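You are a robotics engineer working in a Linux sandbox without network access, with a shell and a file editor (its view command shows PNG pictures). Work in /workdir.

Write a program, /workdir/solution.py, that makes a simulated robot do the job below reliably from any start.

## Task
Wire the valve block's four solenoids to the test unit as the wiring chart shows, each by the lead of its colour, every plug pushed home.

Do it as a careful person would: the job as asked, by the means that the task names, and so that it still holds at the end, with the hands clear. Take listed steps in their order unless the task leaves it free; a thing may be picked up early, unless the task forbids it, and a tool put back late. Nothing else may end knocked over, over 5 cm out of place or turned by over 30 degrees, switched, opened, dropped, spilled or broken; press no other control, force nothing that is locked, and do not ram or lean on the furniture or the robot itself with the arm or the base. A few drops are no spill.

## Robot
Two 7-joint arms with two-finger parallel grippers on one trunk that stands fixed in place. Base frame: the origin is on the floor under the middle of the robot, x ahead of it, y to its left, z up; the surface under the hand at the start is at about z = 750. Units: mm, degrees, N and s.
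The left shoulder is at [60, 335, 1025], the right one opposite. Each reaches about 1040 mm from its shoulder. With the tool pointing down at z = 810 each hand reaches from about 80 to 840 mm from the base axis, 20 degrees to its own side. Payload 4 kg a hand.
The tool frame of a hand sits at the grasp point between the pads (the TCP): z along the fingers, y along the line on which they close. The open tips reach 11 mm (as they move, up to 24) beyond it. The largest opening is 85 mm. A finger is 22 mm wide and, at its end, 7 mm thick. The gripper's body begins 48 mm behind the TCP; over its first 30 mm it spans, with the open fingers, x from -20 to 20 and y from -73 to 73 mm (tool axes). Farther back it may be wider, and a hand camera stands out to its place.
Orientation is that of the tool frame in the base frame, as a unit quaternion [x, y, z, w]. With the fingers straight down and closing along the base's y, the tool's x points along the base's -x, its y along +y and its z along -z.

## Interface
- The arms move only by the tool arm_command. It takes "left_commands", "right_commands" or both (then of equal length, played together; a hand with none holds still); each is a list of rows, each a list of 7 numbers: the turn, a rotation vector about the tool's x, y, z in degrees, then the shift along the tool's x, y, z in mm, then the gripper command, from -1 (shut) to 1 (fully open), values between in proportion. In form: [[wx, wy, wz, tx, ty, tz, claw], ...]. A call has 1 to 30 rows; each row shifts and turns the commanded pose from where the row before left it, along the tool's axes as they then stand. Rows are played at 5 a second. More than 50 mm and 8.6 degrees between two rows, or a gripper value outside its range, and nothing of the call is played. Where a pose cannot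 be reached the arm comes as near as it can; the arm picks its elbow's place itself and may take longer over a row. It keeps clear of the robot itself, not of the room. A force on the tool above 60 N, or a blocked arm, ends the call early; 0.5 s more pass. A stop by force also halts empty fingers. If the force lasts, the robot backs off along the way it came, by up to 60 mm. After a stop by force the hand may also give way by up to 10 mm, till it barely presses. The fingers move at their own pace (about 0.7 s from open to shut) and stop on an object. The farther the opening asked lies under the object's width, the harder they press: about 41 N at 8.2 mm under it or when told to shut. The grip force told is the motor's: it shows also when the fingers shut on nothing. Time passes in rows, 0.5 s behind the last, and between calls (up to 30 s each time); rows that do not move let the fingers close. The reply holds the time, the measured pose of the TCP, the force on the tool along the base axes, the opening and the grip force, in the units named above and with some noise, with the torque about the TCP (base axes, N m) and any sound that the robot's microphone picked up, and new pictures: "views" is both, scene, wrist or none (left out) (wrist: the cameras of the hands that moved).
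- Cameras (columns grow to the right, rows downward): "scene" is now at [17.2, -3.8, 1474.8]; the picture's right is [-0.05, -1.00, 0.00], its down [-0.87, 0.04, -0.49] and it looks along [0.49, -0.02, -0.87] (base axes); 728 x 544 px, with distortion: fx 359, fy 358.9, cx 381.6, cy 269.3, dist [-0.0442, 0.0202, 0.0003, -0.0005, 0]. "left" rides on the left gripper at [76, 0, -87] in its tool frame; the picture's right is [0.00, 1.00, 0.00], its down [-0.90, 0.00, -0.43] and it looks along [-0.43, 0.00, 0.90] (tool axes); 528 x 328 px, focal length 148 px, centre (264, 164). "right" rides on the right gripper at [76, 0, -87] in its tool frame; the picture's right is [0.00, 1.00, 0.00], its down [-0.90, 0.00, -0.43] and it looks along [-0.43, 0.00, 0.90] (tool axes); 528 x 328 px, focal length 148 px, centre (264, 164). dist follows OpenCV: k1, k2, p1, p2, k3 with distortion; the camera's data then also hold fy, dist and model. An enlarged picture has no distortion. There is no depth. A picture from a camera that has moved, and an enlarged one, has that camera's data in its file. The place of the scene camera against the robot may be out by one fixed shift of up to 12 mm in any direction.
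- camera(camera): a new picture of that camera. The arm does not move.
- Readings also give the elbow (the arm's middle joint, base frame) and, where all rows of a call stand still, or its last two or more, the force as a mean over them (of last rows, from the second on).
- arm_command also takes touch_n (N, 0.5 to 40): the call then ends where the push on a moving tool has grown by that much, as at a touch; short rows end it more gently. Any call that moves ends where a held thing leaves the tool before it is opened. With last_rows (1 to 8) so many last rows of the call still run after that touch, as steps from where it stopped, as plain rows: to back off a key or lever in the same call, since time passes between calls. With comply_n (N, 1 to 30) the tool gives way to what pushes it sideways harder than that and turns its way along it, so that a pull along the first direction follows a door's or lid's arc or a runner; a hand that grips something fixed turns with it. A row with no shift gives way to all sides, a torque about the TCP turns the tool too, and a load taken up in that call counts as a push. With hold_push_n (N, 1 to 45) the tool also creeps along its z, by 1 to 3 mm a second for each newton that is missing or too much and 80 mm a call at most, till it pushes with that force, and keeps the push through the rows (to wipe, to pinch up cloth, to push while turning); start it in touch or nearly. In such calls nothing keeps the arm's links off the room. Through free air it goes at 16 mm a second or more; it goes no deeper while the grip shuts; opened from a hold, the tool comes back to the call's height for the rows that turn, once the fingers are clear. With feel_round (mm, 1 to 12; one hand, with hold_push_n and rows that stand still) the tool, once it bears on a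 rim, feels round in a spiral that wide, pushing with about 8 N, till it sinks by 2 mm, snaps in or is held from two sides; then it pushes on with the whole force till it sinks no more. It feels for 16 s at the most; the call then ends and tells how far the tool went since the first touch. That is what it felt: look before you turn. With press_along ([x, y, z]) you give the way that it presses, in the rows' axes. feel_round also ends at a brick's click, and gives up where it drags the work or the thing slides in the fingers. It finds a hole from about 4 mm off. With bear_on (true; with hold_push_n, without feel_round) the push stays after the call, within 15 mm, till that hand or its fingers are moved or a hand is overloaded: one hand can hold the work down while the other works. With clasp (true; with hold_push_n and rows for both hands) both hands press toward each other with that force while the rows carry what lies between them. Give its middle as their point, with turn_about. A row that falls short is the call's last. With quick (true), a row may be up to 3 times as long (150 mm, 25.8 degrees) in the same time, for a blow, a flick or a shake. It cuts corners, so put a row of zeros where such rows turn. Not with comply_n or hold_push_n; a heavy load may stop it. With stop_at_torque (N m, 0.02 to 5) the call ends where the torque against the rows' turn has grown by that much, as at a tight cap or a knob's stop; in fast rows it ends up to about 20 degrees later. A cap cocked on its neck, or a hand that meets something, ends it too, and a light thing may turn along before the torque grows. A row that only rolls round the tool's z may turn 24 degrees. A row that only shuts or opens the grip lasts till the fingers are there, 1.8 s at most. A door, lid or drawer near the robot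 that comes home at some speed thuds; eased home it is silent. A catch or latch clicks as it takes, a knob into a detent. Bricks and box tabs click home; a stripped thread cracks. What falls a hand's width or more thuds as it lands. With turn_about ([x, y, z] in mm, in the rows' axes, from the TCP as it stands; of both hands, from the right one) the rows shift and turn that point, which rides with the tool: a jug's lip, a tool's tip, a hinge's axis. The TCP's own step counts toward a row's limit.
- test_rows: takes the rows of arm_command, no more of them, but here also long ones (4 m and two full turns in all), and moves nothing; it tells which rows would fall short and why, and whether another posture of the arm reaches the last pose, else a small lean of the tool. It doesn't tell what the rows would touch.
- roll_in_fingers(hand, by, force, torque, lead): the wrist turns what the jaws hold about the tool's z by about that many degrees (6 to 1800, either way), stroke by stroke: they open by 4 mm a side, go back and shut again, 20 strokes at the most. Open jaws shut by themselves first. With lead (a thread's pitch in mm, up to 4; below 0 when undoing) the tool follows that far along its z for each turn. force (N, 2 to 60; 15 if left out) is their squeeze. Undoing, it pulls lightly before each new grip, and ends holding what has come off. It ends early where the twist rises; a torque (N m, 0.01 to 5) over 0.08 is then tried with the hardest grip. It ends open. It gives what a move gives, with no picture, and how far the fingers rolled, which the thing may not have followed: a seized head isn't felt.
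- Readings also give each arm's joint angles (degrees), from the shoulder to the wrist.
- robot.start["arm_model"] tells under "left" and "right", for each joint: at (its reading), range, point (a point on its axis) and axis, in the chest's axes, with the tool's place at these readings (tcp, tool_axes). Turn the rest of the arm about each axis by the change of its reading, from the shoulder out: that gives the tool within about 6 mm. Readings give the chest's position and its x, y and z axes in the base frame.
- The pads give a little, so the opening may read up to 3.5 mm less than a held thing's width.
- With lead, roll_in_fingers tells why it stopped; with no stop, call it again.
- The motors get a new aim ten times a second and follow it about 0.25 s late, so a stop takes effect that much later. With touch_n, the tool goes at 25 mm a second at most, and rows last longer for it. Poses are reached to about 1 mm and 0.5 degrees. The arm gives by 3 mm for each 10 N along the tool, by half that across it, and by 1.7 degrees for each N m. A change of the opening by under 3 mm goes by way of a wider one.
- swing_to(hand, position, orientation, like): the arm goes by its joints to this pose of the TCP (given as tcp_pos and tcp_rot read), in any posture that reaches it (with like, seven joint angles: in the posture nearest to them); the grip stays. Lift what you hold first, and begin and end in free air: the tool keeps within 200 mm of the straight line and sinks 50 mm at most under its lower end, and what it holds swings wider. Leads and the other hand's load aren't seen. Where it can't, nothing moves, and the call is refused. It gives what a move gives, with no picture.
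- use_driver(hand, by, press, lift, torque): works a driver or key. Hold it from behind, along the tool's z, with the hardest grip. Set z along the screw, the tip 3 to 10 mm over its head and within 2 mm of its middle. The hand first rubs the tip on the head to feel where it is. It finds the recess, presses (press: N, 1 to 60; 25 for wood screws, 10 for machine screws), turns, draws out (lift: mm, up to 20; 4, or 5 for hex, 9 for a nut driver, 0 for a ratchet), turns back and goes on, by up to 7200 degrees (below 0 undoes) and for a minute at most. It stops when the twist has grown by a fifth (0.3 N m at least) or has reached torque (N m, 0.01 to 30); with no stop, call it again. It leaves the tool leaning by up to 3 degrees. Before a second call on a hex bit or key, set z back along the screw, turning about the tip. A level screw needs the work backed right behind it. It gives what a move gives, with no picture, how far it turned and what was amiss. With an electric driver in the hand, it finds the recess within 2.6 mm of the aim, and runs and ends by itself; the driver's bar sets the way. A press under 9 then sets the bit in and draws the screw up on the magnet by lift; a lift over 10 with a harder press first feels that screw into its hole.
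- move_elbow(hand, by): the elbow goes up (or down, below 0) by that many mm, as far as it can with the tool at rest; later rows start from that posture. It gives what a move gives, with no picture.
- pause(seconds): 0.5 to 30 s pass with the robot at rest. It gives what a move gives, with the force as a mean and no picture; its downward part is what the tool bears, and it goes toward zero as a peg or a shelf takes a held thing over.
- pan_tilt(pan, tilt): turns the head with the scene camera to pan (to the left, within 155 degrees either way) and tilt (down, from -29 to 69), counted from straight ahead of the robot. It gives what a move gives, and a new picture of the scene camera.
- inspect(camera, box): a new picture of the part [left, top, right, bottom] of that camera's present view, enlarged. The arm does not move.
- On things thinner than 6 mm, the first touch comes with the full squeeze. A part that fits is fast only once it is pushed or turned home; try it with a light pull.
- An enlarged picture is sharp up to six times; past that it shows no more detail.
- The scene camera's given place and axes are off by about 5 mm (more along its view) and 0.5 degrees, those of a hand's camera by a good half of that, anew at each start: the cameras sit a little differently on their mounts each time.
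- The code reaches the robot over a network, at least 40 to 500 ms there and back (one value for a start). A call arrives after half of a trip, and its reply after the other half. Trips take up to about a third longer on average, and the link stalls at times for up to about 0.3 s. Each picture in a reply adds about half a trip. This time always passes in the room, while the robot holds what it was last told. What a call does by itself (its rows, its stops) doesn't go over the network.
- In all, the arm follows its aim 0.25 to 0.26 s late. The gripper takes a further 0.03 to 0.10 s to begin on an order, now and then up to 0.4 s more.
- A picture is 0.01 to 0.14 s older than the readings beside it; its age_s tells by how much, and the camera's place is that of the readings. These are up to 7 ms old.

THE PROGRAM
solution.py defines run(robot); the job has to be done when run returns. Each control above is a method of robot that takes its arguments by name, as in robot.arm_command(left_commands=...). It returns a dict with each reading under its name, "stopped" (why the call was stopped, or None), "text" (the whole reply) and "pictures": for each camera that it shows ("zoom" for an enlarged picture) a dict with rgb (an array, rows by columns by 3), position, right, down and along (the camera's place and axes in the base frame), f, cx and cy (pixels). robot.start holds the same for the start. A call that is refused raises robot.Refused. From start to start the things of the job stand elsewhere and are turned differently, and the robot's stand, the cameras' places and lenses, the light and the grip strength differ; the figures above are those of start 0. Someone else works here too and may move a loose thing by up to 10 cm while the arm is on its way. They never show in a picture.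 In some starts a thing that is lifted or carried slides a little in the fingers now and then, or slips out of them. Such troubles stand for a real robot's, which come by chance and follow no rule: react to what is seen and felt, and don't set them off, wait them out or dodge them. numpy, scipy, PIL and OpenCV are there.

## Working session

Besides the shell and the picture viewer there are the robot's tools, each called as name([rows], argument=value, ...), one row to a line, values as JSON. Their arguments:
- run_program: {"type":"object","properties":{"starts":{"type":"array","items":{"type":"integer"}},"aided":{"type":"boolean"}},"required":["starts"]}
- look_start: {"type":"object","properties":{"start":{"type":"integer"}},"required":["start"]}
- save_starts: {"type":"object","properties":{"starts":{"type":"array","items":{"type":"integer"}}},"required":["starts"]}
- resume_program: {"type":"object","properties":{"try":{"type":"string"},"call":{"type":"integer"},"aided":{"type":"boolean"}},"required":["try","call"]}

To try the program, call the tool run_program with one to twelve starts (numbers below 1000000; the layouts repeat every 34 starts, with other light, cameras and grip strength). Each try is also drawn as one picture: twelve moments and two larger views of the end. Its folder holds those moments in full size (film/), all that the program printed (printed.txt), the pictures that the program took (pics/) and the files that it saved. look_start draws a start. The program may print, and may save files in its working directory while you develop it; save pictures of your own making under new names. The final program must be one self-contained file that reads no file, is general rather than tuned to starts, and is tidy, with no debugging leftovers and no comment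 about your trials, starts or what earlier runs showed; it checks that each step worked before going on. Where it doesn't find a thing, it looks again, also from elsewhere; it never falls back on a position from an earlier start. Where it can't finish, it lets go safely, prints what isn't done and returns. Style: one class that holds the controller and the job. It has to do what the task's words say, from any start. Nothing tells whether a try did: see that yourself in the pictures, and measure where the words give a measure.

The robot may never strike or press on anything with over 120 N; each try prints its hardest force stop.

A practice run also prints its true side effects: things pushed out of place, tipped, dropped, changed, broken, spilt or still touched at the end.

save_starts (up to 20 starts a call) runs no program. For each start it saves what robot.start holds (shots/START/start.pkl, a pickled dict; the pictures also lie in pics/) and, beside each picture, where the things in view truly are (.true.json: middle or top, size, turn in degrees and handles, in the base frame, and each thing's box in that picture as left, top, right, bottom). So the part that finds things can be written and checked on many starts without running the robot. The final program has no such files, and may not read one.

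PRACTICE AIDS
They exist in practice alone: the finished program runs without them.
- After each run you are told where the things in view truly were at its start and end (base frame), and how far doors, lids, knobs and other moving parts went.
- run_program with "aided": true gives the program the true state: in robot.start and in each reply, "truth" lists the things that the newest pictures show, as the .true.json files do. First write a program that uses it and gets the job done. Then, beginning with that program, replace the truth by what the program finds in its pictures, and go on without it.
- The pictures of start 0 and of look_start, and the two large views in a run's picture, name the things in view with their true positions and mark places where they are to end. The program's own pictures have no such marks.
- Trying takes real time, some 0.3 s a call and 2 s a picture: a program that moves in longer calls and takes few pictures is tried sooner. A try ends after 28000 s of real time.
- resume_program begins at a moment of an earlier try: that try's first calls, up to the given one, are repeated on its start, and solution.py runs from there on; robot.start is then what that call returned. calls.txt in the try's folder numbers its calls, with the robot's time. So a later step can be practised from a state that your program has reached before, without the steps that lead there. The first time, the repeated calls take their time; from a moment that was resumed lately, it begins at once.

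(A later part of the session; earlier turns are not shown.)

```bash
cd /workdir; sed -n 1,420p main.py
```

```text
"""Wires the valve block's solenoids to the test unit as the wiring chart shows.

Lengths are in mm, angles in degrees, places in the base frame unless said otherwise.
"""
import contextlib
import itertools
from collections import Counter, defaultdict, namedtuple
from types import SimpleNamespace

import cv2
import numpy as np
from scipy.optimize import least_squares
from scipy.sparse import csr_matrix
from scipy.sparse.csgraph import dijkstra
from scipy.spatial.transform import Rotation

HANDS = ('left', 'right')
UNITS = ('test unit', 'valve block')
LABELS = ('1234', 'ABCD')
COLOURS = ('red', 'yellow', 'blue', 'white')
UP = np.array([0.0, 0.0, 1.0])

# The parts. A unit's own frame lies amid its sockets: x inward, y to the left, z up.
SOCKET_Y = np.array([72.0, 24.0, -24.0, -72.0])
SOCKET_HEIGHT = 41.5
RIM = (5.9, 3.9)
UNIT_BOXES = (
    [((0, -105, -42), (90, 105, 49)), ((38, -130, -42), (65, 130, -32))],
    [((52, -103, -42), (92, 103, 31)), ((46, -125, -42), (98, 125, -28))]
    + [((0, y - 12, -13), (55, y + 12, 13)) for y in SOCKET_Y])
PLUG = np.array([14.0, 9.0, 8.0])  # half sizes of a plug's body
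NOSE, BOOT = 10.0, 8.0
LEAD_LENGTH = 505.0  # between the middles of its plugs
LOOPS = np.array([215.0, 235.0])  # half axes of the oval between the units on which wired leads come to lie

# The hand.
PARK = {'left': ((400.0, 500.0, 1080.0), 70), 'right': ((400.0, -500.0, 1080.0), -70)}  # place, yaw
POSTURE = [-26, 10, 0, 90, 0, 80, 136]  # either arm's joints there, the elbow up
SHOULDER = {'left': (60.0, 335.0, 1025.0), 'right': (60.0, -335.0, 1025.0)}
WRIST = 309.5  # from the TCP back to the wrist's middle
REACH = (258.0, 712.0)  # of the wrist, from the shoulder
EYE = np.array([76.0, 0.0, -87.0])
GAZE = np.array([-0.431, 0.0, 0.902])
TIP = 23.5
LIFT = 26.0  # of a plug or cable that is moved across the bench

# Ways to take hold: the hand's turn against the thing and its lean, how far behind the thing's
# middle and how high over the bench the finger tips come, and how wide they open.
Grasp = namedtuple('Grasp', 'spin lean back gap jaws')
BY_SIDES = [Grasp(0, lean, 2.0, 2.0, 30.0) for lean in (14, 22, 30)]
BY_ENDS = [Grasp(spin, lean, np.copysign(5, lean), 9.3, 36.0) for lean in (14, -14, 22, -22) for spin in (90, -90)]
TO_ROLL = [[Grasp(spin, way * 35 * np.sign(spin), 0.0, 7.8, 36.0) for spin in (90, -90)] for way in (1, -1)]
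BY_CABLE = [Grasp(spin, 0, 0.0, 1.0, 16.0) for spin in (0, 180)]

MOST_STEPS = 60
HEAD_VIEWS = ((0, 55), (12, 60), (-12, 50))  # pan, tilt
HAND_VIEWS = ((0, 25, 240), (30, 22, 220), (0, 5, 230), (-15, 22, 220), (0, 28, 190), (15, 15, 200), (0, 18, 170))


class Wiring:
    """The controller and the job."""

    class Stuck(Exception):
        """The job cannot go on."""

    def __init__(self, robot):
        self.robot = robot
        self.state = robot.start
        self.claw = dict.fromkeys(HANDS, 1.0)
        self.mount = {name: np.zeros(6) for name in (*HANDS, 'scene')}
        self.views = {}
        self.head = None
        self.heard = ''
        self.units = []
        self.table = 750.0
        self.chart = {}
        self.seated = set()
        self.on_edge = set()
        self.leeway = defaultdict(lambda: 0.5)  # how far out a plug may seem to stand
        self.tries = defaultdict(Counter)
        self.pinched = defaultdict(list)  # where a cable was taken hold of to free that plug
        self.covered = set()  # (lead, unit, the lead that a hand's camera saw lying over that plug)

    # ------------------------------------------------------------------ geometry

    @staticmethod
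    def turn(axis, angle):
        return Rotation.from_rotvec(np.multiply.outer(angle, np.eye(3)['xyz'.index(axis)]), degrees=True).as_matrix()

    def hand_axes(self, yaw=0.0, lean=0.0):
        """Tool axes: fingers down, their tips leant toward `yaw`, the camera behind them."""
        return self.turn('z', yaw) @ self.turn('y', -lean) @ np.diag([-1.0, 1.0, -1.0])

    def socket(self, unit, index):
        """Middle of a socket's mouth, and its axes."""
        middle, axes = self.units[unit]
        return middle + axes[:, 1] * SOCKET_Y[index], axes

    def home(self, colour, unit):
        """Middle and axes of that lead's plug when it is home in the unit."""
        mouth, axes = self.socket(unit, self.chart[colour][unit])
        return mouth - axes[:, 0] * PLUG[0], axes

    def boxes(self):
        """(origin, axes, low, high) of the units' parts and of the plugs seated in them."""
        found = [(*self.units[u], *np.array(box, float)) for u in (0, 1) for box in UNIT_BOXES[u]]
        return found + [(*self.home(*end), -PLUG - [BOOT, 0, 0], PLUG) for end in self.seated]

    def taken_up(self, colour, unit, tail=45):
        """The box that a seated plug and the hanging start of its cable fill."""
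        return (*self.home(colour, unit), -PLUG - [tail, 6, 0], PLUG + [0, 6, 0])

    def fixtures(self, tail=45):
        return self.boxes() + [self.taken_up(*end, tail) for end in self.seated]

    def wired(self):
        return [self.taken_up(*end) for end in itertools.product(COLOURS, (0, 1))]

    # ------------------------------------------------------------------- pictures

    @staticmethod
    def project(pic, points):
        ray = np.asarray(points, float) - pic['position']
        scale = pic['f'] / np.maximum(ray @ pic['along'], 1.0)
        return np.stack([pic['cx'] - 0.5 + scale * (ray @ pic['right']),
                         pic['cy'] - 0.5 + scale * (ray @ pic['down'])], -1)

    @staticmethod
    def unproject(pic, pixels, z):
        """Where the rays through these pixels come down to the height z."""
        flat = (np.asarray(pixels, float) + 0.5 - [pic['cx'], pic['cy']]) / pic['f']
        ray = pic['along'] + flat @ np.array([pic['right'], pic['down']])
        return pic['position'] + ray * (z - pic['position'][2]) / ray[..., 2:]

    def sample(self, pic, image, points, outside=0.0):
        pixels = self.project(pic, points).astype(np.float32)
        flat = pixels.reshape(-1, 2)
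        flat = np.pad(flat, ((0, -len(flat) % 1024), (0, 0))).reshape(-1, 1024, 2)
        values = cv2.remap(np.asarray(image, np.float32), flat, None, cv2.INTER_LINEAR, borderValue=outside)
        return values.ravel()[:pixels.size // 2].reshape(pixels.shape[:-1])

    @staticmethod
    def remount(pic, change):
        """The picture with its camera shifted and turned a little, in the camera's own axes."""
        axes = np.column_stack([pic['right'], pic['down'], pic['along']])
        right, down, along = (axes @ Rotation.from_rotvec(change[3:], degrees=True).as_matrix()).T
        return dict(pic, position=pic['position'] + axes @ change[:3], right=right, down=down, along=along)

    @staticmethod
    def colour_masks(pic):
        """Which pixels have each lead's colour, and which the bench mat's. Glare counts as white."""
        hue, sat, val = cv2.split(cv2.cvtColor(pic['rgb'].astype(np.float32) / 255, cv2.COLOR_RGB2HSV))
        tinted = sat > np.where(val > 0.9, 0.15, 0.33)
        glaring = val > 0.95
        masks = {'red': ((hue < 15) | (hue > 340)) & tinted & (val > 0.12),
                 'yellow': (hue > 38) & (hue < 72) & tinted & (val > 0.3),
                 'blue': (hue > np.where(glaring, 175, 203)) & (hue < 245) & tinted & (val > 0.15),
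                 'mat': (hue > 80) & (hue < np.where(glaring, 175, 185)) & (sat > 0.1)}
        level = np.median(val[masks['mat']]) if masks['mat'].any() else 0.3
        bright = val > np.minimum(np.where(sat < 0.08, 0.5, 0.65), 1.15 * level + 0.08)
        pale = ~np.any(list(masks.values()), 0) & (sat < 0.4) & bright
        return dict(masks, white=cv2.morphologyEx(pale.astype(np.uint8), cv2.MORPH_OPEN, np.ones((3, 3))) > 0,
                    lit=val > 0.3)

    def look(self, camera, points):
        """An enlarged picture of the part of a camera's view that holds these points."""
        view = self.views[camera]
        if camera in HANDS:
            place, axes = self.pose(camera)
            view = dict(view, position=place + axes @ EYE, right=axes[:, 1], along=axes @ GAZE,
                        down=np.cross(axes @ GAZE, axes[:, 1]))
        pixels = self.project(view, points)
        size = np.array(view['rgb'].shape[1::-1])
        low = np.clip(pixels.min(0), 0, size - 30)
        high = np.clip(pixels.max(0), low + 30, size)
        reply = self.robot.inspect(camera=camera, box=[int(v) for v in (*low, *high)])
        return self.remount(reply['pictures']['zoom'], self.mount[camera])

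    @staticmethod
    def around(middle, half, axes=np.eye(3)):
        """The corners of a box."""
        return middle + (np.array(list(itertools.product((-1, 1), repeat=3))) * half) @ axes.T

    # ---------------------------------------------------------------- the sockets

    @staticmethod
    def shade(pic):
        rgb = pic['rgb'].astype(np.float32)
        return np.log(rgb.min(2) / 2 + rgb.mean(2) / 2 + 20)

    def rim_scores(self, pic, points, gap):
        """How much the picture looks like a socket's bright rim round each point."""
        shade = self.shade(pic)

        def mean(offsets):
            return np.mean([self.sample(pic, shade, points + [0, y, z], np.nan) for y, z in offsets], 0)

        ridges = []
        for side in (-1, 1):
            level = [mean([(y, side * (RIM[1] + k * gap)) for y in (-3.5, 0, 3.5)]) for k in (-1, 0, 1)]
            upright = [mean([(side * (RIM[0] + k * gap), z) for z in (-1.5, 1.5)]) for k in (-1, 0, 1)]
            ridges += [on - np.maximum(inner, outer) for inner, on, outer in (level, upright)]
        return np.nan_to_num((np.min(ridges, 0) + np.mean(ridges, 0)) / 2, nan=-1)

    def find_rows(self, pics, low, high, step, count):
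        """Up to `count` rows of four rims between two corners, each as [x, y, z, yaw]."""
        x, y = np.meshgrid(np.arange(low[0], high[0], step), np.arange(low[1], high[1], step), indexing='ij')
        points = np.stack([x, y, np.full_like(x, self.table + SOCKET_HEIGHT)], -1)
        rims = np.max([self.rim_scores(pic, points, 1.6 + 1.2 * step) for pic in pics], 0)
        rims = cv2.dilate(rims.astype(np.float32), np.ones((3, 5) if step >= 1 else (5, 7)))
        yaws, scores = np.arange(-20, 21), []
        for yaw in np.radians(yaws):
            four = np.sort([cv2.warpAffine(
                rims, np.float32([[1, 0, s * np.cos(yaw)], [0, 1, -s * np.sin(yaw)]]), rims.shape[::-1],
                flags=cv2.INTER_NEAREST | cv2.WARP_INVERSE_MAP, borderValue=-1) for s in SOCKET_Y / step], 0)
            scores.append((2 * four[0] + 2 * four[1] + four[2] + four[3]) / 6 - abs(yaw) * 0.05)
        best, rows = cv2.GaussianBlur(np.max(scores, 0), (0, 0), 0.8), []
        while len(rows) < count and best.max() > 0.4:
            at = np.unravel_index(best.argmax(), best.shape)
            rows.append(np.r_[points[at], yaws[np.argmax([s[at] for s in scores])]])
            best[np.hypot(x - x[at], y - y[at]) < 160] = -1
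        return rows

    def row_sockets(self, row):
        return row[:3] + np.outer(SOCKET_Y, self.turn('z', row[3])[:, 1])

    def rim_pixels(self, pic, row):
        """(socket's index, pixel) of each rim that shows clearly near where the row puts it."""
        y, z = np.meshgrid(np.arange(-115, 116) / 10, np.arange(-95, 96) / 10)
        line = np.maximum(abs(y) - RIM[0], abs(z) - RIM[1])[30:-30, 30:-30]
        template = np.exp(-2 * line ** 2).astype(np.float32)
        face = y[..., None] * self.turn('z', row[3])[:, 1] + z[..., None] * UP
        shade, found = self.shade(pic), []
        for index, mouth in enumerate(self.row_sockets(row)):
            patch = self.sample(pic, shade, mouth + face, np.nan)
            if not np.isnan(patch).any():
                _, score, _, (i, j) = cv2.minMaxLoc(cv2.matchTemplate(patch, template, cv2.TM_CCOEFF_NORMED))
                if score > 0.5:
                    found.append((index, self.project(pic, mouth + face[j + 65, i + 85])))
        return found

    def rim_misses(self, pic, change, row, rims):
        """How far, in mm across the line of sight, the seen rims lie from the row's sockets."""
        mouths = self.row_sockets(row)[[index for index, _ in rims]]
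        miss = self.project(self.remount(pic, change), mouths) - [pixel for _, pixel in rims]
        return miss * np.linalg.norm(mouths - pic['position'], axis=1)[:, None] / pic['f']

    def fit_row(self, row, sightings):
        """The row, and the error of the camera's mount, that explain a hand's sightings best."""
        def misses(guess):
            drift = guess[10:].reshape(-1, 2)
            seen = [(self.rim_misses(pic, guess[4:10], guess[:4], rims) + drift[k]).ravel()
                    for k, (pic, rims) in enumerate(sightings)]
            return np.r_[np.concatenate(seen) / 0.06, guess[4:7] / 3, guess[7:10] / 0.3, guess[10:] / 0.15]

        fit = least_squares(misses, np.r_[row, np.zeros(6 + 2 * len(sightings))], loss='soft_l1', x_scale='jac')
        return fit.x[:4], fit.x[4:10]

    # ------------------------------------------------------------------ the chart

    @staticmethod
    def column_of_signs(mask):
        """Middles of the tallest four like-sized signs that stand evenly one under another."""
        _, _, stats, _ = cv2.connectedComponentsWithStats(mask.astype(np.uint8))
        width, height = stats[:, 2], stats[:, 3]
        stats = stats[(height > 10) & (height < 70) & (width > 0.3 * height) & (width < 1.3 * height)]
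        middles, height = stats[:, :2] + stats[:, 2:4] / 2, stats[:, 3]
        columns = []
        for top, bottom in itertools.permutations(range(len(stats)), 2):
            step = (middles[bottom] - middles[top]) / 3
            if 1.05 * height[top] < step[1] < 1.7 * height[top] and abs(step[0]) < 0.4 * step[1]:
                miss = np.linalg.norm(middles - (middles[top] + np.arange(4)[:, None] * step)[:, None], axis=2)
                four = miss.argmin(1)
                if miss.min(1).max() < 0.2 * step[1] and np.ptp(height[four]) < 0.3 * height[top]:
                    columns.append((height[four].sum(), middles[four]))
        return max(columns, key=lambda column: column[0])[1] if columns else None

    def chart_in(self, pic):
        """{colour: (test unit's socket, valve block's socket)} as drawn, or None."""
        grey = cv2.cvtColor(pic['rgb'], cv2.COLOR_RGB2GRAY).astype(np.float32) + 10
        contrast = grey / cv2.blur(grey, (31, 31))
        digits, letters = self.column_of_signs(contrast > 1.3), self.column_of_signs(contrast < 0.6)
        if digits is None or letters is None or letters[0, 0] < digits[0, 0]:
            return None
        masks, half, ends = self.colour_masks(pic), int((digits[1, 1] - digits[0, 1]) / 3), []
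        for share in (0.25, 0.8):
            spots = (digits + share * (letters - digits)).astype(int)
            ink = np.array([[masks[colour][v - half:v + half, u - half:u + half].mean() for u, v in spots]
                            for colour in COLOURS[:3]])
            rows = [int(row) for row in ink.argmax(1)]
            if len(set(rows)) < 3 or ink.max(1).min() < 0.1:
                return None
            ends.append(rows + list({0, 1, 2, 3} - set(rows)))
        return dict(zip(COLOURS, zip(*ends)))

    # ------------------------------------------------------------ plugs and leads

    def outline_scores(self, pic, mask, middles, axes, bands):
        """How well the mask's border follows the outline of a plug's body, for many poses."""
        eye = np.einsum('ni,nij->nj', pic['position'] - middles, axes)
        total = weights = 0
        for (i, j, k), a, b in itertools.product(((0, 1, 2), (1, 2, 0), (2, 0, 1)), (-1, 1), (-1, 1)):
            on_outline = (a * eye[:, j] > PLUG[j]) != (b * eye[:, k] > PLUG[k])
            if not on_outline.any():
                continue
            edge = np.zeros((5, 3))
            edge[:, i], edge[:, j], edge[:, k] = np.linspace(-0.75, 0.75, 5), a, b
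            edge *= PLUG - 0.35
            across = np.cross(np.eye(3)[i], eye - edge[2])
            length = np.linalg.norm(across, axis=1)
            across *= (np.sign(across @ edge[2]) / length)[:, None]
            offsets = across[:, None, None, None] * np.outer((-1, 1), bands)[:, :, None, None]
            points = np.einsum('nij,nsbpj->nsbpi', axes, edge + offsets) + middles[:, None, None, None]
            inner, outer = self.sample(pic, mask, points).mean((2, 3)).T
            weight = on_outline * PLUG[i] * length / np.linalg.norm(eye - edge[2], axis=1)
            total, weights = total + weight * (inner - outer), weights + weight
        return total / weights

    def fit_outline(self, pic, mask, poses, guess, spread, grain):
        """Searches ever more finely round `guess` for the numbers whose plug fits the mask best."""
        guess, spread = np.array(guess, float), np.array(spread, float)
        grid = np.array(list(itertools.product(np.linspace(-1, 1, 7), repeat=len(guess))))
        for band in (8 * grain, 4 * grain, 2 * grain, grain, grain):
            band = min(band, 5.0)
            tries = guess + grid * spread
            middles, axes = poses(tries)
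            pixel = np.linalg.norm(middles[0] - pic['position']) / pic['f']
            soft = cv2.GaussianBlur(np.asarray(mask, np.float32), (0, 0), max(0.5, band / pixel / 2))
            scores = self.outline_scores(pic, soft, middles, axes, (band, 1.5 * band))
            guess, spread = tries[scores.argmax()], spread * 0.4
        return guess, scores.max()

    def lying(self, tries):
        """Middles and axes of plugs that lie flat on the bench at [x, y, yaw]."""
        return np.c_[tries[:, :2], np.full(len(tries), self.table + PLUG[2])], self.turn('z', tries[:, 2])

    def plugs_in(self, pic, masks, colour):
        """(score, [x, y, yaw]) of what looks like a plug's body on the bench; the yaw may be out by 180."""
        size = max(3, int(11 * pic['f'] / (pic['position'][2] - self.table)))
        body = cv2.morphologyEx(np.maximum(masks[colour], masks['white']).astype(np.float32), cv2.MORPH_OPEN,
                                cv2.getStructuringElement(cv2.MORPH_ELLIPSE, (size // 3 * 2 + 1,) * 2))
        tint = cv2.blur(masks[colour].astype(np.float32), (2 * size,) * 2)
        cores = (cv2.blur(body, (size, size)) > 0.85).astype(np.uint8)
        count, pieces, stats, middles = cv2.connectedComponentsWithStats(cores)
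        found = []
        for k in range(1, count):
            if tint[pieces == k].mean() > 0.05 and stats[k, 4] < 8 * size ** 2:
                x, y, _ = self.unproject(pic, middles[k], self.table + PLUG[2])
                plug, score = max((self.fit_outline(pic, mask, self.lying, (x, y, 0), (5, 5, 77), 1.0)
                                   for mask in (masks[colour], body)), key=lambda fit: fit[1])
                if score > 0.25:
                    found.append((score, plug))
        return found

    def plugs_by_colour(self, plan):
        """Each colour's plugs. Glare whitens any plug's top, so of two in one place the better fit counts."""
        found = [(score + 0.05 * (colour == 'white'), plug, colour)
                 for colour in COLOURS for score, plug in self.plugs_in(plan, plan['masks'], colour)]
        plugs = {colour: [] for colour in COLOURS}
        for _, plug, colour in sorted(found, key=lambda one: -one[0]):
            if all(np.linalg.norm(plug[:2] - other[:2]) > 15 for other in itertools.chain(*plugs.values())):
                plugs[colour].append(plug)
        return plugs

    def plan_view(self, pics):
        """The scene pictures' colour masks as one picture seen from straight above, a pixel a mm."""
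        eye, middle = pics[0]['position'], (self.units[0][0] + self.units[1][0]) / 2
        plan = dict(position=eye, right=np.array([0, -1.0, 0]), down=np.array([-1.0, 0, 0]), along=-UP,
                    f=eye[2] - self.table - 2, cx=middle[1] + 560 - eye[1], cy=middle[0] + 140 - eye[0])
        points = self.unproject(plan, np.moveaxis(np.mgrid[:560, :1120][::-1], 0, -1), self.table + 2)
        layers = [self.colour_masks(pic) for pic in pics]
        masks = {name: np.max([self.sample(pic, masks[name], points) for pic, masks in zip(pics, layers)], 0)
                 for name in layers[0]}
        mat = cv2.erode((masks['mat'] > 0.5).astype(np.uint8), np.ones((15, 15)))
        bench = cv2.fillConvexPoly(np.zeros_like(mat), cv2.convexHull(cv2.findNonZero(mat)), 1)
        covered, above_plugs = np.zeros_like(mat), np.zeros_like(mat)
        for origin, axes, low, high in self.boxes():
            corners = self.around(origin + axes @ (low + high) / 2, (high - low) / 2 + 3, axes)
            cv2.fillConvexPoly(covered, cv2.convexHull(self.project(plan, corners).astype(np.int32)), 1)
            if corners[:, 2].max() > self.table + 30:
                corners[:, 2] = np.maximum(corners[:, 2], self.table + 22)
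            cv2.fillConvexPoly(above_plugs, cv2.convexHull(self.project(plan, corners).astype(np.int32)), 1)
        bench = cv2.dilate(bench, np.ones((17, 17))) > covered
        shown = bench | (covered > above_plugs) & (masks['lit'] > 0.5)
        plan.update(bench=bench, covered=covered > 0, masks={name: mask * shown for name, mask in masks.items()})
        return dict(plan, plugs=self.plugs_by_colour(plan))

    @staticmethod
    def grid_graph(cost):
        """Each pixel joined to its eight neighbours, at the pixels' mean cost."""
        index = np.arange(cost.size).reshape(cost.shape)
        pairs = [(index[:, :-1], index[:, 1:], 1), (index[:-1], index[1:], 1),
                 (index[:-1, :-1], index[1:, 1:], 1.414), (index[:-1, 1:], index[1:, :-1], 1.414)]
        start, end = (np.concatenate([pair[k].ravel() for pair in pairs]) for k in (0, 1))
        length = np.concatenate([np.full(pair[0].size, pair[2]) for pair in pairs])
        return csr_matrix((length * (cost.flat[start] + cost.flat[end]) / 2, (start, end)), (cost.size,) * 2)

    def trace(self, plan, colour):
        """A lead's course from its left end to its right, and the plug seen at each end (or None)."""
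        masks, own = plan['masks'], plan['masks'][colour]
        hiding = (np.max([masks[other] for other in COLOURS], 0) > 0.3) | plan['covered']
        soft = cv2.GaussianBlur(own, (0, 0), 1.0)
        cost = (1 + np.where(hiding, 9, 20) * np.clip(1 - soft / 0.8, 0, 1))[::2, ::2]
        graph = self.grid_graph(cost)

        def node(point):
            u, v = np.clip(np.round(self.project(plan, point) / 2), 0, np.array(cost.shape[::-1]) - 1)
            return int(v * cost.shape[1] + u)

        def course(back, end):
            nodes = [end]
            while back[nodes[-1]] >= 0:
                nodes.append(back[nodes[-1]])
            return np.array(nodes[::-1])

        def far_end(start):
            _, pieces = cv2.connectedComponents(cv2.dilate((own > 0.5).astype(np.uint8), np.ones((19, 19)))[::2, ::2])
            costs, back = dijkstra(graph, False, start, True)
            seen = (own[::2, ::2] > 0.5).ravel()
            near = np.unique(pieces.flat[seen & (costs < 300)])
```

```bash
cd /workdir; sed -n 420,800p main.py
```

```text
            near = np.unique(pieces.flat[seen & (costs < 300)])
            return course(back, np.argmax(costs * (seen & np.isin(pieces.ravel(), near))))

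        fixed = [(node(self.home(*end)[0]), None) for end in sorted(self.seated) if end[0] == colour]
        loose = [(node([*plug[:2], self.table + PLUG[2]]), plug) for plug in plan['plugs'][colour]]
        options = []
        for (start, first), (end, last) in (itertools.product(fixed[:1], fixed[1:] or loose) if fixed
                                            else itertools.combinations(loose, 2)):
            nodes = course(dijkstra(graph, False, start, True)[1], end)
            gaps, length = 2 * np.sum(cost.flat[nodes] > 15), 2.2 * len(nodes)
            if len(fixed) == 2 or gaps < 70 and length > 90:
                options.append((gaps + 0.1 * abs(length - LEAD_LENGTH), nodes, [first, last]))
        if len(fixed) < 2 and not any(option[0] < 20 for option in options) and own.max() > 0.5:
            thickest = np.argmax(cv2.blur(own, (101, 101))[::2, ::2] * own[::2, ::2])
            for start, plug in fixed or loose or [(far_end(thickest)[-1], None)]:
                nodes = far_end(start)
                if len(nodes) >= 50:
                    options.append((20 + 0.1 * abs(2.2 * len(nodes) - LEAD_LENGTH), nodes, [plug, None]))
        if not options:
            return None
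        _, nodes, plugs = min(options, key=lambda option: option[0])
        pixels = np.stack(np.unravel_index(nodes, cost.shape)[::-1], -1) * 2.0
        return self.lead_from(plan, colour, self.unproject(plan, pixels, self.table + 2)[:, :2], plugs)

    def faces_away(self, pic, mask, plug):
        """Between -1 and 1: how much more of its cable shows behind the plug than in front of it."""
        (middle,), (axes,) = self.lying(plug[None])
        along, across = np.meshgrid(np.arange(25.0, 34), np.arange(-5.0, 6))
        front, behind = (self.sample(pic, mask, middle + np.stack([side * along, across, 0 * along], -1) @ axes.T)
                         for side in (1, -1))
        return behind.max(0).mean() - front.max(0).mean()

    def lead_from(self, plan, colour, line, plugs):
        """The lead with its course evened out to 5 mm steps and its end k meant for unit k."""
        smooth = cv2.blur(line, (1, 5), borderType=cv2.BORDER_REPLICATE)
        along = np.r_[0, np.cumsum(np.linalg.norm(np.diff(smooth, axis=0), axis=1))]
        line = np.stack([np.interp(np.linspace(0, along[-1], int(along[-1] / 5) + 1), along, v) for v in smooth.T], -1)
        for plug, inward in zip(plugs, (line[7], line[-8])):
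            if plug is not None:
                toward_cable = np.sign((inward - plug[:2]) @ self.turn('z', plug[2])[:2, 0])
                reverse = self.faces_away(plan, plan['masks'][colour], plug) < 0.4 * toward_cable
                plug[2] = (plug[2] + 180 * reverse + 180) % 360 - 180
        if (colour, 0) not in self.seated and ((colour, 1) in self.seated or line[0, 1] < line[-1, 1]):
            line, plugs = line[::-1], plugs[::-1]
        unseen = [unit for unit in self.loose_ends(colour) if plugs[unit] is None]
        for unit in unseen:
            line = line[::2 * unit - 1]
            links = np.arange(1, (LEAD_LENGTH + 20 - along[-1]) / 5 / len(unseen))
            line = np.r_[line, line[-1] + np.outer(links, line[-1] - line[-5]) / 4][::2 * unit - 1]
        return SimpleNamespace(colour=colour, line=line, plugs=plugs)

    # --------------------------------------------------------------------- moving

    def pose(self, hand):
        return (np.array(self.state[f'{hand}_tcp_pos'], float),
                Rotation.from_quat(self.state[f'{hand}_tcp_rot']).as_matrix())

    def opening(self, hand):
        return self.state[f'{hand}_opening']

    def note(self, reply):
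        """Keeps a reply's readings; tells whether the call ran to its end."""
        self.state = reply
        self.heard += str(reply.get('heard') or '')
        return not reply['stopped']

    def play(self, rows, **options):
        commands = {f'{hand}_commands': [[*map(float, row), self.claw[hand]] for row in rows[hand]] for hand in rows}
        return self.note(self.robot.arm_command(**commands, **options))

    def move(self, targets, step=40.0, **options):
        """Takes the hands in straight lines to their (place, axes); False if something stopped them."""
        ways = {}
        for hand, (place, axes) in targets.items():
            start, now = self.pose(hand)
            ways[hand] = now.T @ (place - start), Rotation.from_matrix(now.T @ axes).as_rotvec(degrees=True)
        count = max(max(np.linalg.norm(shift) / step, np.linalg.norm(turn) / 8) for shift, turn in ways.values())
        count = min(int(count) + 1, 29)
        rows = {hand: [np.r_[turn, Rotation.from_rotvec(-turn * k / count, degrees=True).apply(shift)] / count
                       for k in range(count)] + [np.zeros(6)] for hand, (shift, turn) in ways.items()}
        return self.play(rows, **options)

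    def go(self, hand, place, axes, within=3.0, **options):
        """Moves one hand and corrects what is left; False if it cannot get there. One light touch may pass."""
        touched = False
        for _ in range(4):
            if not self.move({hand: (place, axes)}, **options):
                if touched or 'as was asked' not in self.state['stopped']:
                    return False
                touched = True
            reached, now = self.pose(hand)
            miss = max(np.linalg.norm(reached - place), np.degrees(Rotation.from_matrix(now.T @ axes).magnitude()))
            if miss < within:
                return True
        return miss < within + 2

    def shift(self, hand, by, **options):
        place, axes = self.pose(hand)
        return self.move({hand: (place + by, axes)}, **options)

    def grip(self, hand, width):
        self.claw[hand] = width / 42.6 - 1
        self.play({hand: np.zeros((1, 6))})

    def park(self, hand):
        """Lets go, lifts the hand clear and takes it out of the scene camera's way."""
        if self.claw[hand] == -1:
            self.grip(hand, self.opening(hand) + 10)
        place, axes = self.pose(hand)
        if place[2] < self.table + 150:
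            self.shift(hand, -axes[:, 2] * (self.table + 150 - place[2]))
        there = self.go(hand, np.array(PARK[hand][0]), self.hand_axes(PARK[hand][1]), within=15)
        if not there or np.abs(np.subtract(self.state[f'{hand}_joint angles'], POSTURE)).max() > 25:
            self.unwind(hand)

    def unwind(self, hand):
        """Parks the hand with its arm in a posture that leaves the wrist room to turn."""
        place, axes = PARK[hand][0], self.hand_axes(PARK[hand][1])
        try:
            self.note(self.robot.swing_to(hand=hand, position=list(place), like=POSTURE,
                                          orientation=Rotation.from_matrix(axes).as_quat().tolist()))
        except self.robot.Refused:
            self.go(hand, np.array(place), axes, within=15)

    def turn_head(self, pan, tilt):
        self.head = pan, tilt
        self.views['scene'] = self.robot.pan_tilt(pan=pan, tilt=tilt)['pictures']['scene']

    # -------------------------------------------------------- getting to know the bench

    def find_units(self):
        """Finds both rows of sockets from the head, then measures them closely with the hands."""
        for pan, tilt in HEAD_VIEWS:
            self.turn_head(pan, tilt)
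            pics = [self.look('scene', self.around([580, y, self.table + 40], [190, 260, 0])) for y in (230, -230)]
            rows = self.find_rows(pics, (380, -500), (780, 500), 1.0, 2)
            if len(rows) == 2:
                break
        else:
            raise self.Stuck('the sockets were not found')
        front = self.around(np.zeros(3), [0, 12, 12]) + UP * 25
        rows.sort(key=lambda row: -sum(self.sample(pic, pic['rgb'][..., 2] > 1.3 * pic['rgb'][..., 0],
                                                   self.row_sockets(row)[:, None] + front).sum() for pic in pics))
        order = sorted((0, 1), key=lambda unit: -rows[unit][1])
        measured = self.measure_rows({hand: rows[unit] for hand, unit in zip(HANDS, order)})
        measured = [measured[HANDS[order.index(unit)]] for unit in (0, 1)]
        self.units = [(row[:3], self.turn('z', row[3])) for row in measured]
        self.table = np.mean([row[2] for row in measured]) - SOCKET_HEIGHT
        seen = [(pic, row, self.rim_pixels(pic, rough)) for pic in pics for rough, row in zip(rows, measured)]
        self.mount['scene'] = least_squares(lambda change: np.concatenate(
            [self.rim_misses(pic, change, row, rims).ravel() / 0.5 for pic, row, rims in seen if rims]
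            + [change[:3] / 8, change[3:] / 0.4]), np.zeros(6), loss='soft_l1').x

    def measure_rows(self, rows):
        """Each hand looks at its row from several sides, which also shows how its camera sits."""
        sightings = {hand: [] for hand in rows}
        for count, (yaw, lean, distance) in enumerate(HAND_VIEWS):
            if count >= 5 and all(len(seen) >= 4 for seen in sightings.values()):
                break
            views = {hand: self.hand_axes(row[3] + yaw * (1 if hand == 'left' else -1), lean)
                     for hand, row in rows.items()}
            self.move({hand: (rows[hand][:3] - axes @ (EYE + GAZE * distance), axes) for hand, axes in views.items()})
            for hand, row in rows.items():
                pic = self.look(hand, self.around(row[:3], [15, 110, 20], self.turn('z', row[3])))
                for near in self.find_rows([pic], row[:2] - [40, 115], row[:2] + [40, 115], 0.5, 1):
                    rims = self.rim_pixels(pic, near)
                    if len(rims) >= 3:
                        sightings[hand].append((pic, rims))
                        rows[hand] = near
        for hand, seen in sightings.items():
            if len(seen) < 2:
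                raise self.Stuck('the sockets could not be measured')
            rows[hand], self.mount[hand] = self.fit_row(rows[hand], seen)
        for hand in rows:
            self.park(hand)
        return rows

    def read_chart(self):
        behind = (self.units[0][0] + self.units[1][0]) / 2 + [240, 0, 90]
        for (pan, tilt), side in itertools.product(HEAD_VIEWS, (0, 150, -150)):
            if (pan, tilt) != HEAD_VIEWS[0]:
                self.turn_head(pan, tilt - 10)
            self.chart = self.chart_in(self.look('scene', self.around(behind + [0, side, 0], [0, 330, 110])))
            if self.chart:
                return
        raise self.Stuck('the wiring chart could not be read')

    def how_far_out(self, pics, colour, unit):
        """How far a plug stands out of its socket, or None if it does not show there."""
        home, frame = self.home(colour, unit)
        pic = min(pics, key=lambda pic: np.linalg.norm(self.project(pic, home) - np.array(pic['rgb'].shape[1::-1]) / 2))
        masks = self.colour_masks(pic)

        def poses(tries):
            return home + tries @ frame.T[:2], np.tile(frame, (len(tries), 1, 1))

        (along, _), score = max((self.fit_outline(pic, mask, poses, (-3, 0), (6, 2), 0.8)
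                                 for mask in (masks[colour], masks[colour] | masks['white'])), key=lambda fit: fit[1])
        return -along if score > 0.2 else None

    def survey(self):
        """The plan of the bench with the leads that show on it. Plugs that have come out are struck off."""
        middle = (self.units[0][0] + self.units[1][0]) / 2 * [1, 1, 0] + [-130, 0, self.table]
        for pan, tilt in HEAD_VIEWS:
            if self.head != (pan, tilt):
                self.turn_head(pan, tilt)
            pics = [self.look('scene', self.around(middle + [0, y, 0], [240, 265, 0])) for y in (245, -245)]
            out = {end: self.how_far_out(pics, *end) for end in self.seated}
            if None in out.values() and (pan, tilt) != HEAD_VIEWS[-1]:
                continue
            self.seated = {end for end in out if out[end] is not None}
            plan = self.plan_view(pics)
            leads = {colour: self.trace(plan, colour) for colour in COLOURS}
            if all(leads[colour] or not self.loose_ends(colour) for colour in COLOURS):
                break
        return dict(plan, out=out, leads=[lead for lead in leads.values() if lead])

    # ------------------------------------------------------------------- planning

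    def loose_ends(self, colour):
        return [unit for unit in (0, 1) if (colour, unit) not in self.seated]

    def hands_for(self, unit):
        """Both hands, the one on that unit's side first."""
        return HANDS if self.units[unit][0][1] > self.units[1 - unit][0][1] else HANDS[::-1]

    @staticmethod
    def in_reach(hand, places, axes, most_yaw=240):
        """Whether the arm can take these poses, its wrist neither too near the shoulder nor wound up."""
        side = 1 if hand == 'left' else -1
        wrists = places - axes[..., 2] * WRIST - SHOULDER[hand]
        distance = np.linalg.norm(wrists, axis=-1)
        bearing = side * np.degrees(np.arctan2(wrists[..., 1], wrists[..., 0]))
        yaw = (side * np.degrees(np.arctan2(-axes[..., 0, 1], axes[..., 1, 1])) + 110) % 360 - 110
        return (REACH[0] < distance) & (distance < REACH[1]) & (bearing - 18 < yaw) & (yaw < most_yaw)

    def clearance(self, places, axes, jaws, boxes):
        """How far the hand and its camera keep from the boxes at each pose and on the way down to it."""
        hand = [(x * (11 if h < 35 else 20), y * np.interp(h, (0, 20, 38, 51, 94), (7, 13, 19, 31, 52)) + y * jaws / 2,
                 TIP - h) for h in (0, 12, 25, 38, 51, 65, 80, 94) for x in (-1, 0, 1) for y in (-1, -0.65, 0.65, 1)]
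        hand = np.r_[hand, self.around(EYE, [20, 25, 20]), self.around([0, 0, -100], [35, 35, 10])]
        nearest = np.full(len(places), 50.0)
        for origin, frame, low, high in boxes:
            near = np.linalg.norm((places - origin)[:, :2], axis=1) < 170 + np.abs([low, high]).max()
            local = (places[near, None] + hand @ axes[near].transpose(0, 2, 1) - origin) @ frame
            outside = np.maximum(np.maximum(low - local, 0) * [1, 1, 0], local - high)
            nearest[near] = np.minimum(nearest[near], np.linalg.norm(outside, axis=2).min(1))
        return nearest

    def obstacles(self, plan, lead, tail=45):
        """Boxes round all that is solid on the bench, other than this lead's loose plugs."""
        boxes = self.fixtures(tail)
        for other in plan['leads']:
            for plug in other.plugs:
                if other is not lead and plug is not None:
                    middle, axes = self.lying(plug[None])
                    boxes.append((middle[0], axes[0], -PLUG, PLUG))
                    boxes.append((middle[0], axes[0], np.array([-22.0, -4, -4]), np.array([24.0, 5, 4])))
        things = cv2.morphologyEx((plan['bench'] & (plan['masks']['mat'] < 0.5)).astype(np.uint8),
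                                  cv2.MORPH_OPEN, np.ones((11, 11)))
        lines = np.concatenate([other.line for other in plan['leads']])
        for u, v, width, height, _ in cv2.connectedComponentsWithStats(things)[2][1:]:
            middle = self.unproject(plan, (u + width / 2, v + height / 2), self.table)
            if max(width, height) < 130 and np.linalg.norm(lines - middle[:2], axis=1).min() > 20:
                half = np.array([height / 2, width / 2, 35])
                boxes.append((middle, np.eye(3), -half, half))
        return boxes

    def grasp_poses(self, spots, grasp):
        """Hand poses that take hold of what lies at each [x, y, yaw]."""
        lean = np.radians(grasp.lean)
        rise = grasp.gap + TIP * np.cos(lean) + 11 * abs(np.sin(lean)) - PLUG[2]
        frames = self.turn('z', spots[:, 2] + grasp.spin)
        return (self.lying(spots)[0] + frames @ [-grasp.back - rise * np.tan(lean), 0, rise],
                frames @ self.hand_axes(0, grasp.lean))

    def room_for(self, hand, grasp, spots, boxes, most_yaw=240):
        """The hand's clearance when it takes hold at each spot, or -50 where it cannot reach."""
        places, axes = self.grasp_poses(spots, grasp)
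        return np.where(self.in_reach(hand, places, axes, most_yaw), self.clearance(places, axes, grasp.jaws, boxes), -50)

    def find_grasp(self, plug, unit, boxes, grasps, to_socket=None):
        """A (hand, grasp) that takes the plug with room to spare and, if asked, can bring it to a socket."""
        options = []
        for (k, hand), (n, grasp) in itertools.product(enumerate(self.hands_for(unit)), enumerate(grasps)):
            room = self.room_for(hand, grasp, plug[None], boxes, 175 if to_socket else 240)[0]
            if to_socket:
                home, frame = self.home(*to_socket)
                axes = frame @ self.hand_axes(0, grasp.lean)
                if not self.in_reach(hand, home - axes[:, 2] * 20 - np.outer((0, 45), frame[:, 0]), axes).all():
                    continue
            if room > (3 if to_socket else 1.5):
                options.append((min(room, 6) - 2 * k - 0.3 * n, hand, grasp))
        return max(options, key=lambda option: option[0])[1:] if options else None

    def ease(self, plan, lead, unit, spots, boxes):
        """By how much a plug that lay at each spot would be clear of all that hinders taking it up."""
        free = (plan['bench'] | plan['covered']).astype(np.uint8)
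        lines = [self.project(plan, np.c_[other.line, np.full(len(other.line), self.table + 2)]).astype(np.int32)
                 for other in plan['leads'] if other is not lead]
        middles = np.c_[spots[:, :2], np.full(len(spots), self.table + 2)]
        inland, off_cables = (self.sample(plan, cv2.distanceTransform(mask, cv2.DIST_L2, 3), middles)
                              for mask in (free, cv2.polylines(np.ones_like(free), lines, False, 0)))
        room = self.room_for(self.hands_for(unit)[0], BY_SIDES[0], spots, boxes, 160)
        margins = np.minimum([room - 3, off_cables - 15, inland - 30], 20)
        return margins.min(0) + 0.1 * margins.mean(0)

    def cables_near(self, plan, lead, spot, half):
        """Colours of the other leads that run through the rectangle round `spot` ([x, y, yaw])."""
        return [other.colour for other in plan['leads'] if other is not lead
                and (abs((other.line - spot[:2]) @ self.turn('z', spot[2])[:2, :2]) < half).all(1).any()]

    def cables_over(self, pic, masks, plan, lead, plug):
        """Colours of the leads that show on top of the plug or its boot; what covers much of the plug is glare."""
        (middle,), (axes,) = self.lying(plug[None])
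        top, boot = (middle + grid.reshape(3, -1).T @ axes.T
                     for grid in (np.mgrid[-12:13, -7:8, 9:10], np.mgrid[-32:-14, -1:2, 3:4]))
        return {colour for colour in self.cables_near(plan, lead, plug, (36, 26))
                if 0.06 < self.sample(pic, masks[colour], top).mean() < 0.35
                or self.sample(pic, masks[colour], boot).mean() > 0.15}

    def under_loops(self, places):
        """How far these places lie within the oval that the wired leads will cover."""
        middle = (self.units[0][0] + self.units[1][0])[:2] / 2
        return np.maximum(1 - np.linalg.norm((places - middle) / LOOPS, axis=-1), 0) * LOOPS[0]

    def hidden_by(self, plan, lead, other):
        """On how many of its steps a lead shows the other's colour instead of its own."""
        points = np.c_[lead.line[5:-5], np.full(len(lead.line) - 10, self.table + 2)]
        points = np.concatenate([points[:-1] + share * np.diff(points, axis=0) for share in (0, 0.2, 0.4, 0.6, 0.8)])
        own, over = (self.sample(plan, plan['masks'][one.colour], points) for one in (lead, other))
        return np.sum((own < 0.2) & (over > 0.6))

    @staticmethod
    def end_of(lead, unit):
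        """[x, y, yaw] of a lead's plug; guessed from the cable if the plug does not show."""
        end, inner = lead.line[[0, 6] if unit == 0 else [-1, -7]]
        guess = np.r_[end, np.degrees(np.arctan2(*(end - inner)[::-1]))]
        return guess if lead.plugs[unit] is None else lead.plugs[unit]

    def blocked_by(self, spot, boxes):
        return self.clearance(*self.grasp_poses(spot[None], BY_SIDES[0]), BY_SIDES[0].jaws, boxes)[0] < 5

    def harm(self, plan, lead, unit):
        """How much seating this plug now would block, cover, sweep or push the plugs that still lie about."""
        second = len(self.loose_ends(lead.colour)) == 1
        inward = self.units[unit][1][:2, 0]
        feet = np.array([self.home(lead.colour, u)[0][:2] - 60 * inward for u in ((0, 1) if second else (unit,))])
        bulge = np.sqrt(max((LEAD_LENGTH - 120) ** 2 - np.sum((feet[0] - feet[-1]) ** 2), 0)) / 2.3
        course = lead.line[::1 - 2 * unit][:None if second else 70]
        swept = cv2.convexHull(np.r_[course, feet, feet - second * bulge * inward].astype(np.float32))
        cost = 0.0
        for other in plan['leads']:
            for end in self.loose_ends(other.colour):
                spot = self.end_of(other, end)
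                if other is not lead or end != unit:
                    cost += 5 * self.blocked_by(spot, [self.taken_up(lead.colour, unit)])
                if other is not lead:
                    cost += 0.8 * (cv2.pointPolygonTest(swept, tuple(spot[:2]), True) > -15)
            if other is not lead and len(self.loose_ends(other.colour)) == 2:
                cost += 0.4 * (self.hidden_by(plan, lead, other) > self.hidden_by(plan, other, lead) + 1)
        if second:
            return cost - 0.3
        other_end = self.end_of(lead, 1 - unit)[:2]
        slack = np.linalg.norm(lead.plugs[unit][:2] - other_end) - np.linalg.norm(feet[0] - other_end) - 60
        return cost + max(slack, 0) / 100 - lead.plugs[unit][0] / 2000

    def steps_for(self, plan, lead, unit):
        """(cost, action, its further arguments) for each way to get on with a loose plug.

        A plug that the units or the wiring hem in or will cover is moved first, before more cables lie over it.
        """
        plug, end, boxes = self.end_of(lead, unit), (lead.colour, unit), self.obstacles(plan, lead)
        steps, tries = [], self.tries[end]
        direct = anyhow = rolling = None
        if lead.plugs[unit] is None:
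            over = self.cables_near(plan, lead, plug, 25)
        else:
            over = self.cables_over(plan, plan['masks'], plan, lead, plug)
            over.update(colour for colour in COLOURS if (*end, colour) in self.covered)
            if not over:
```

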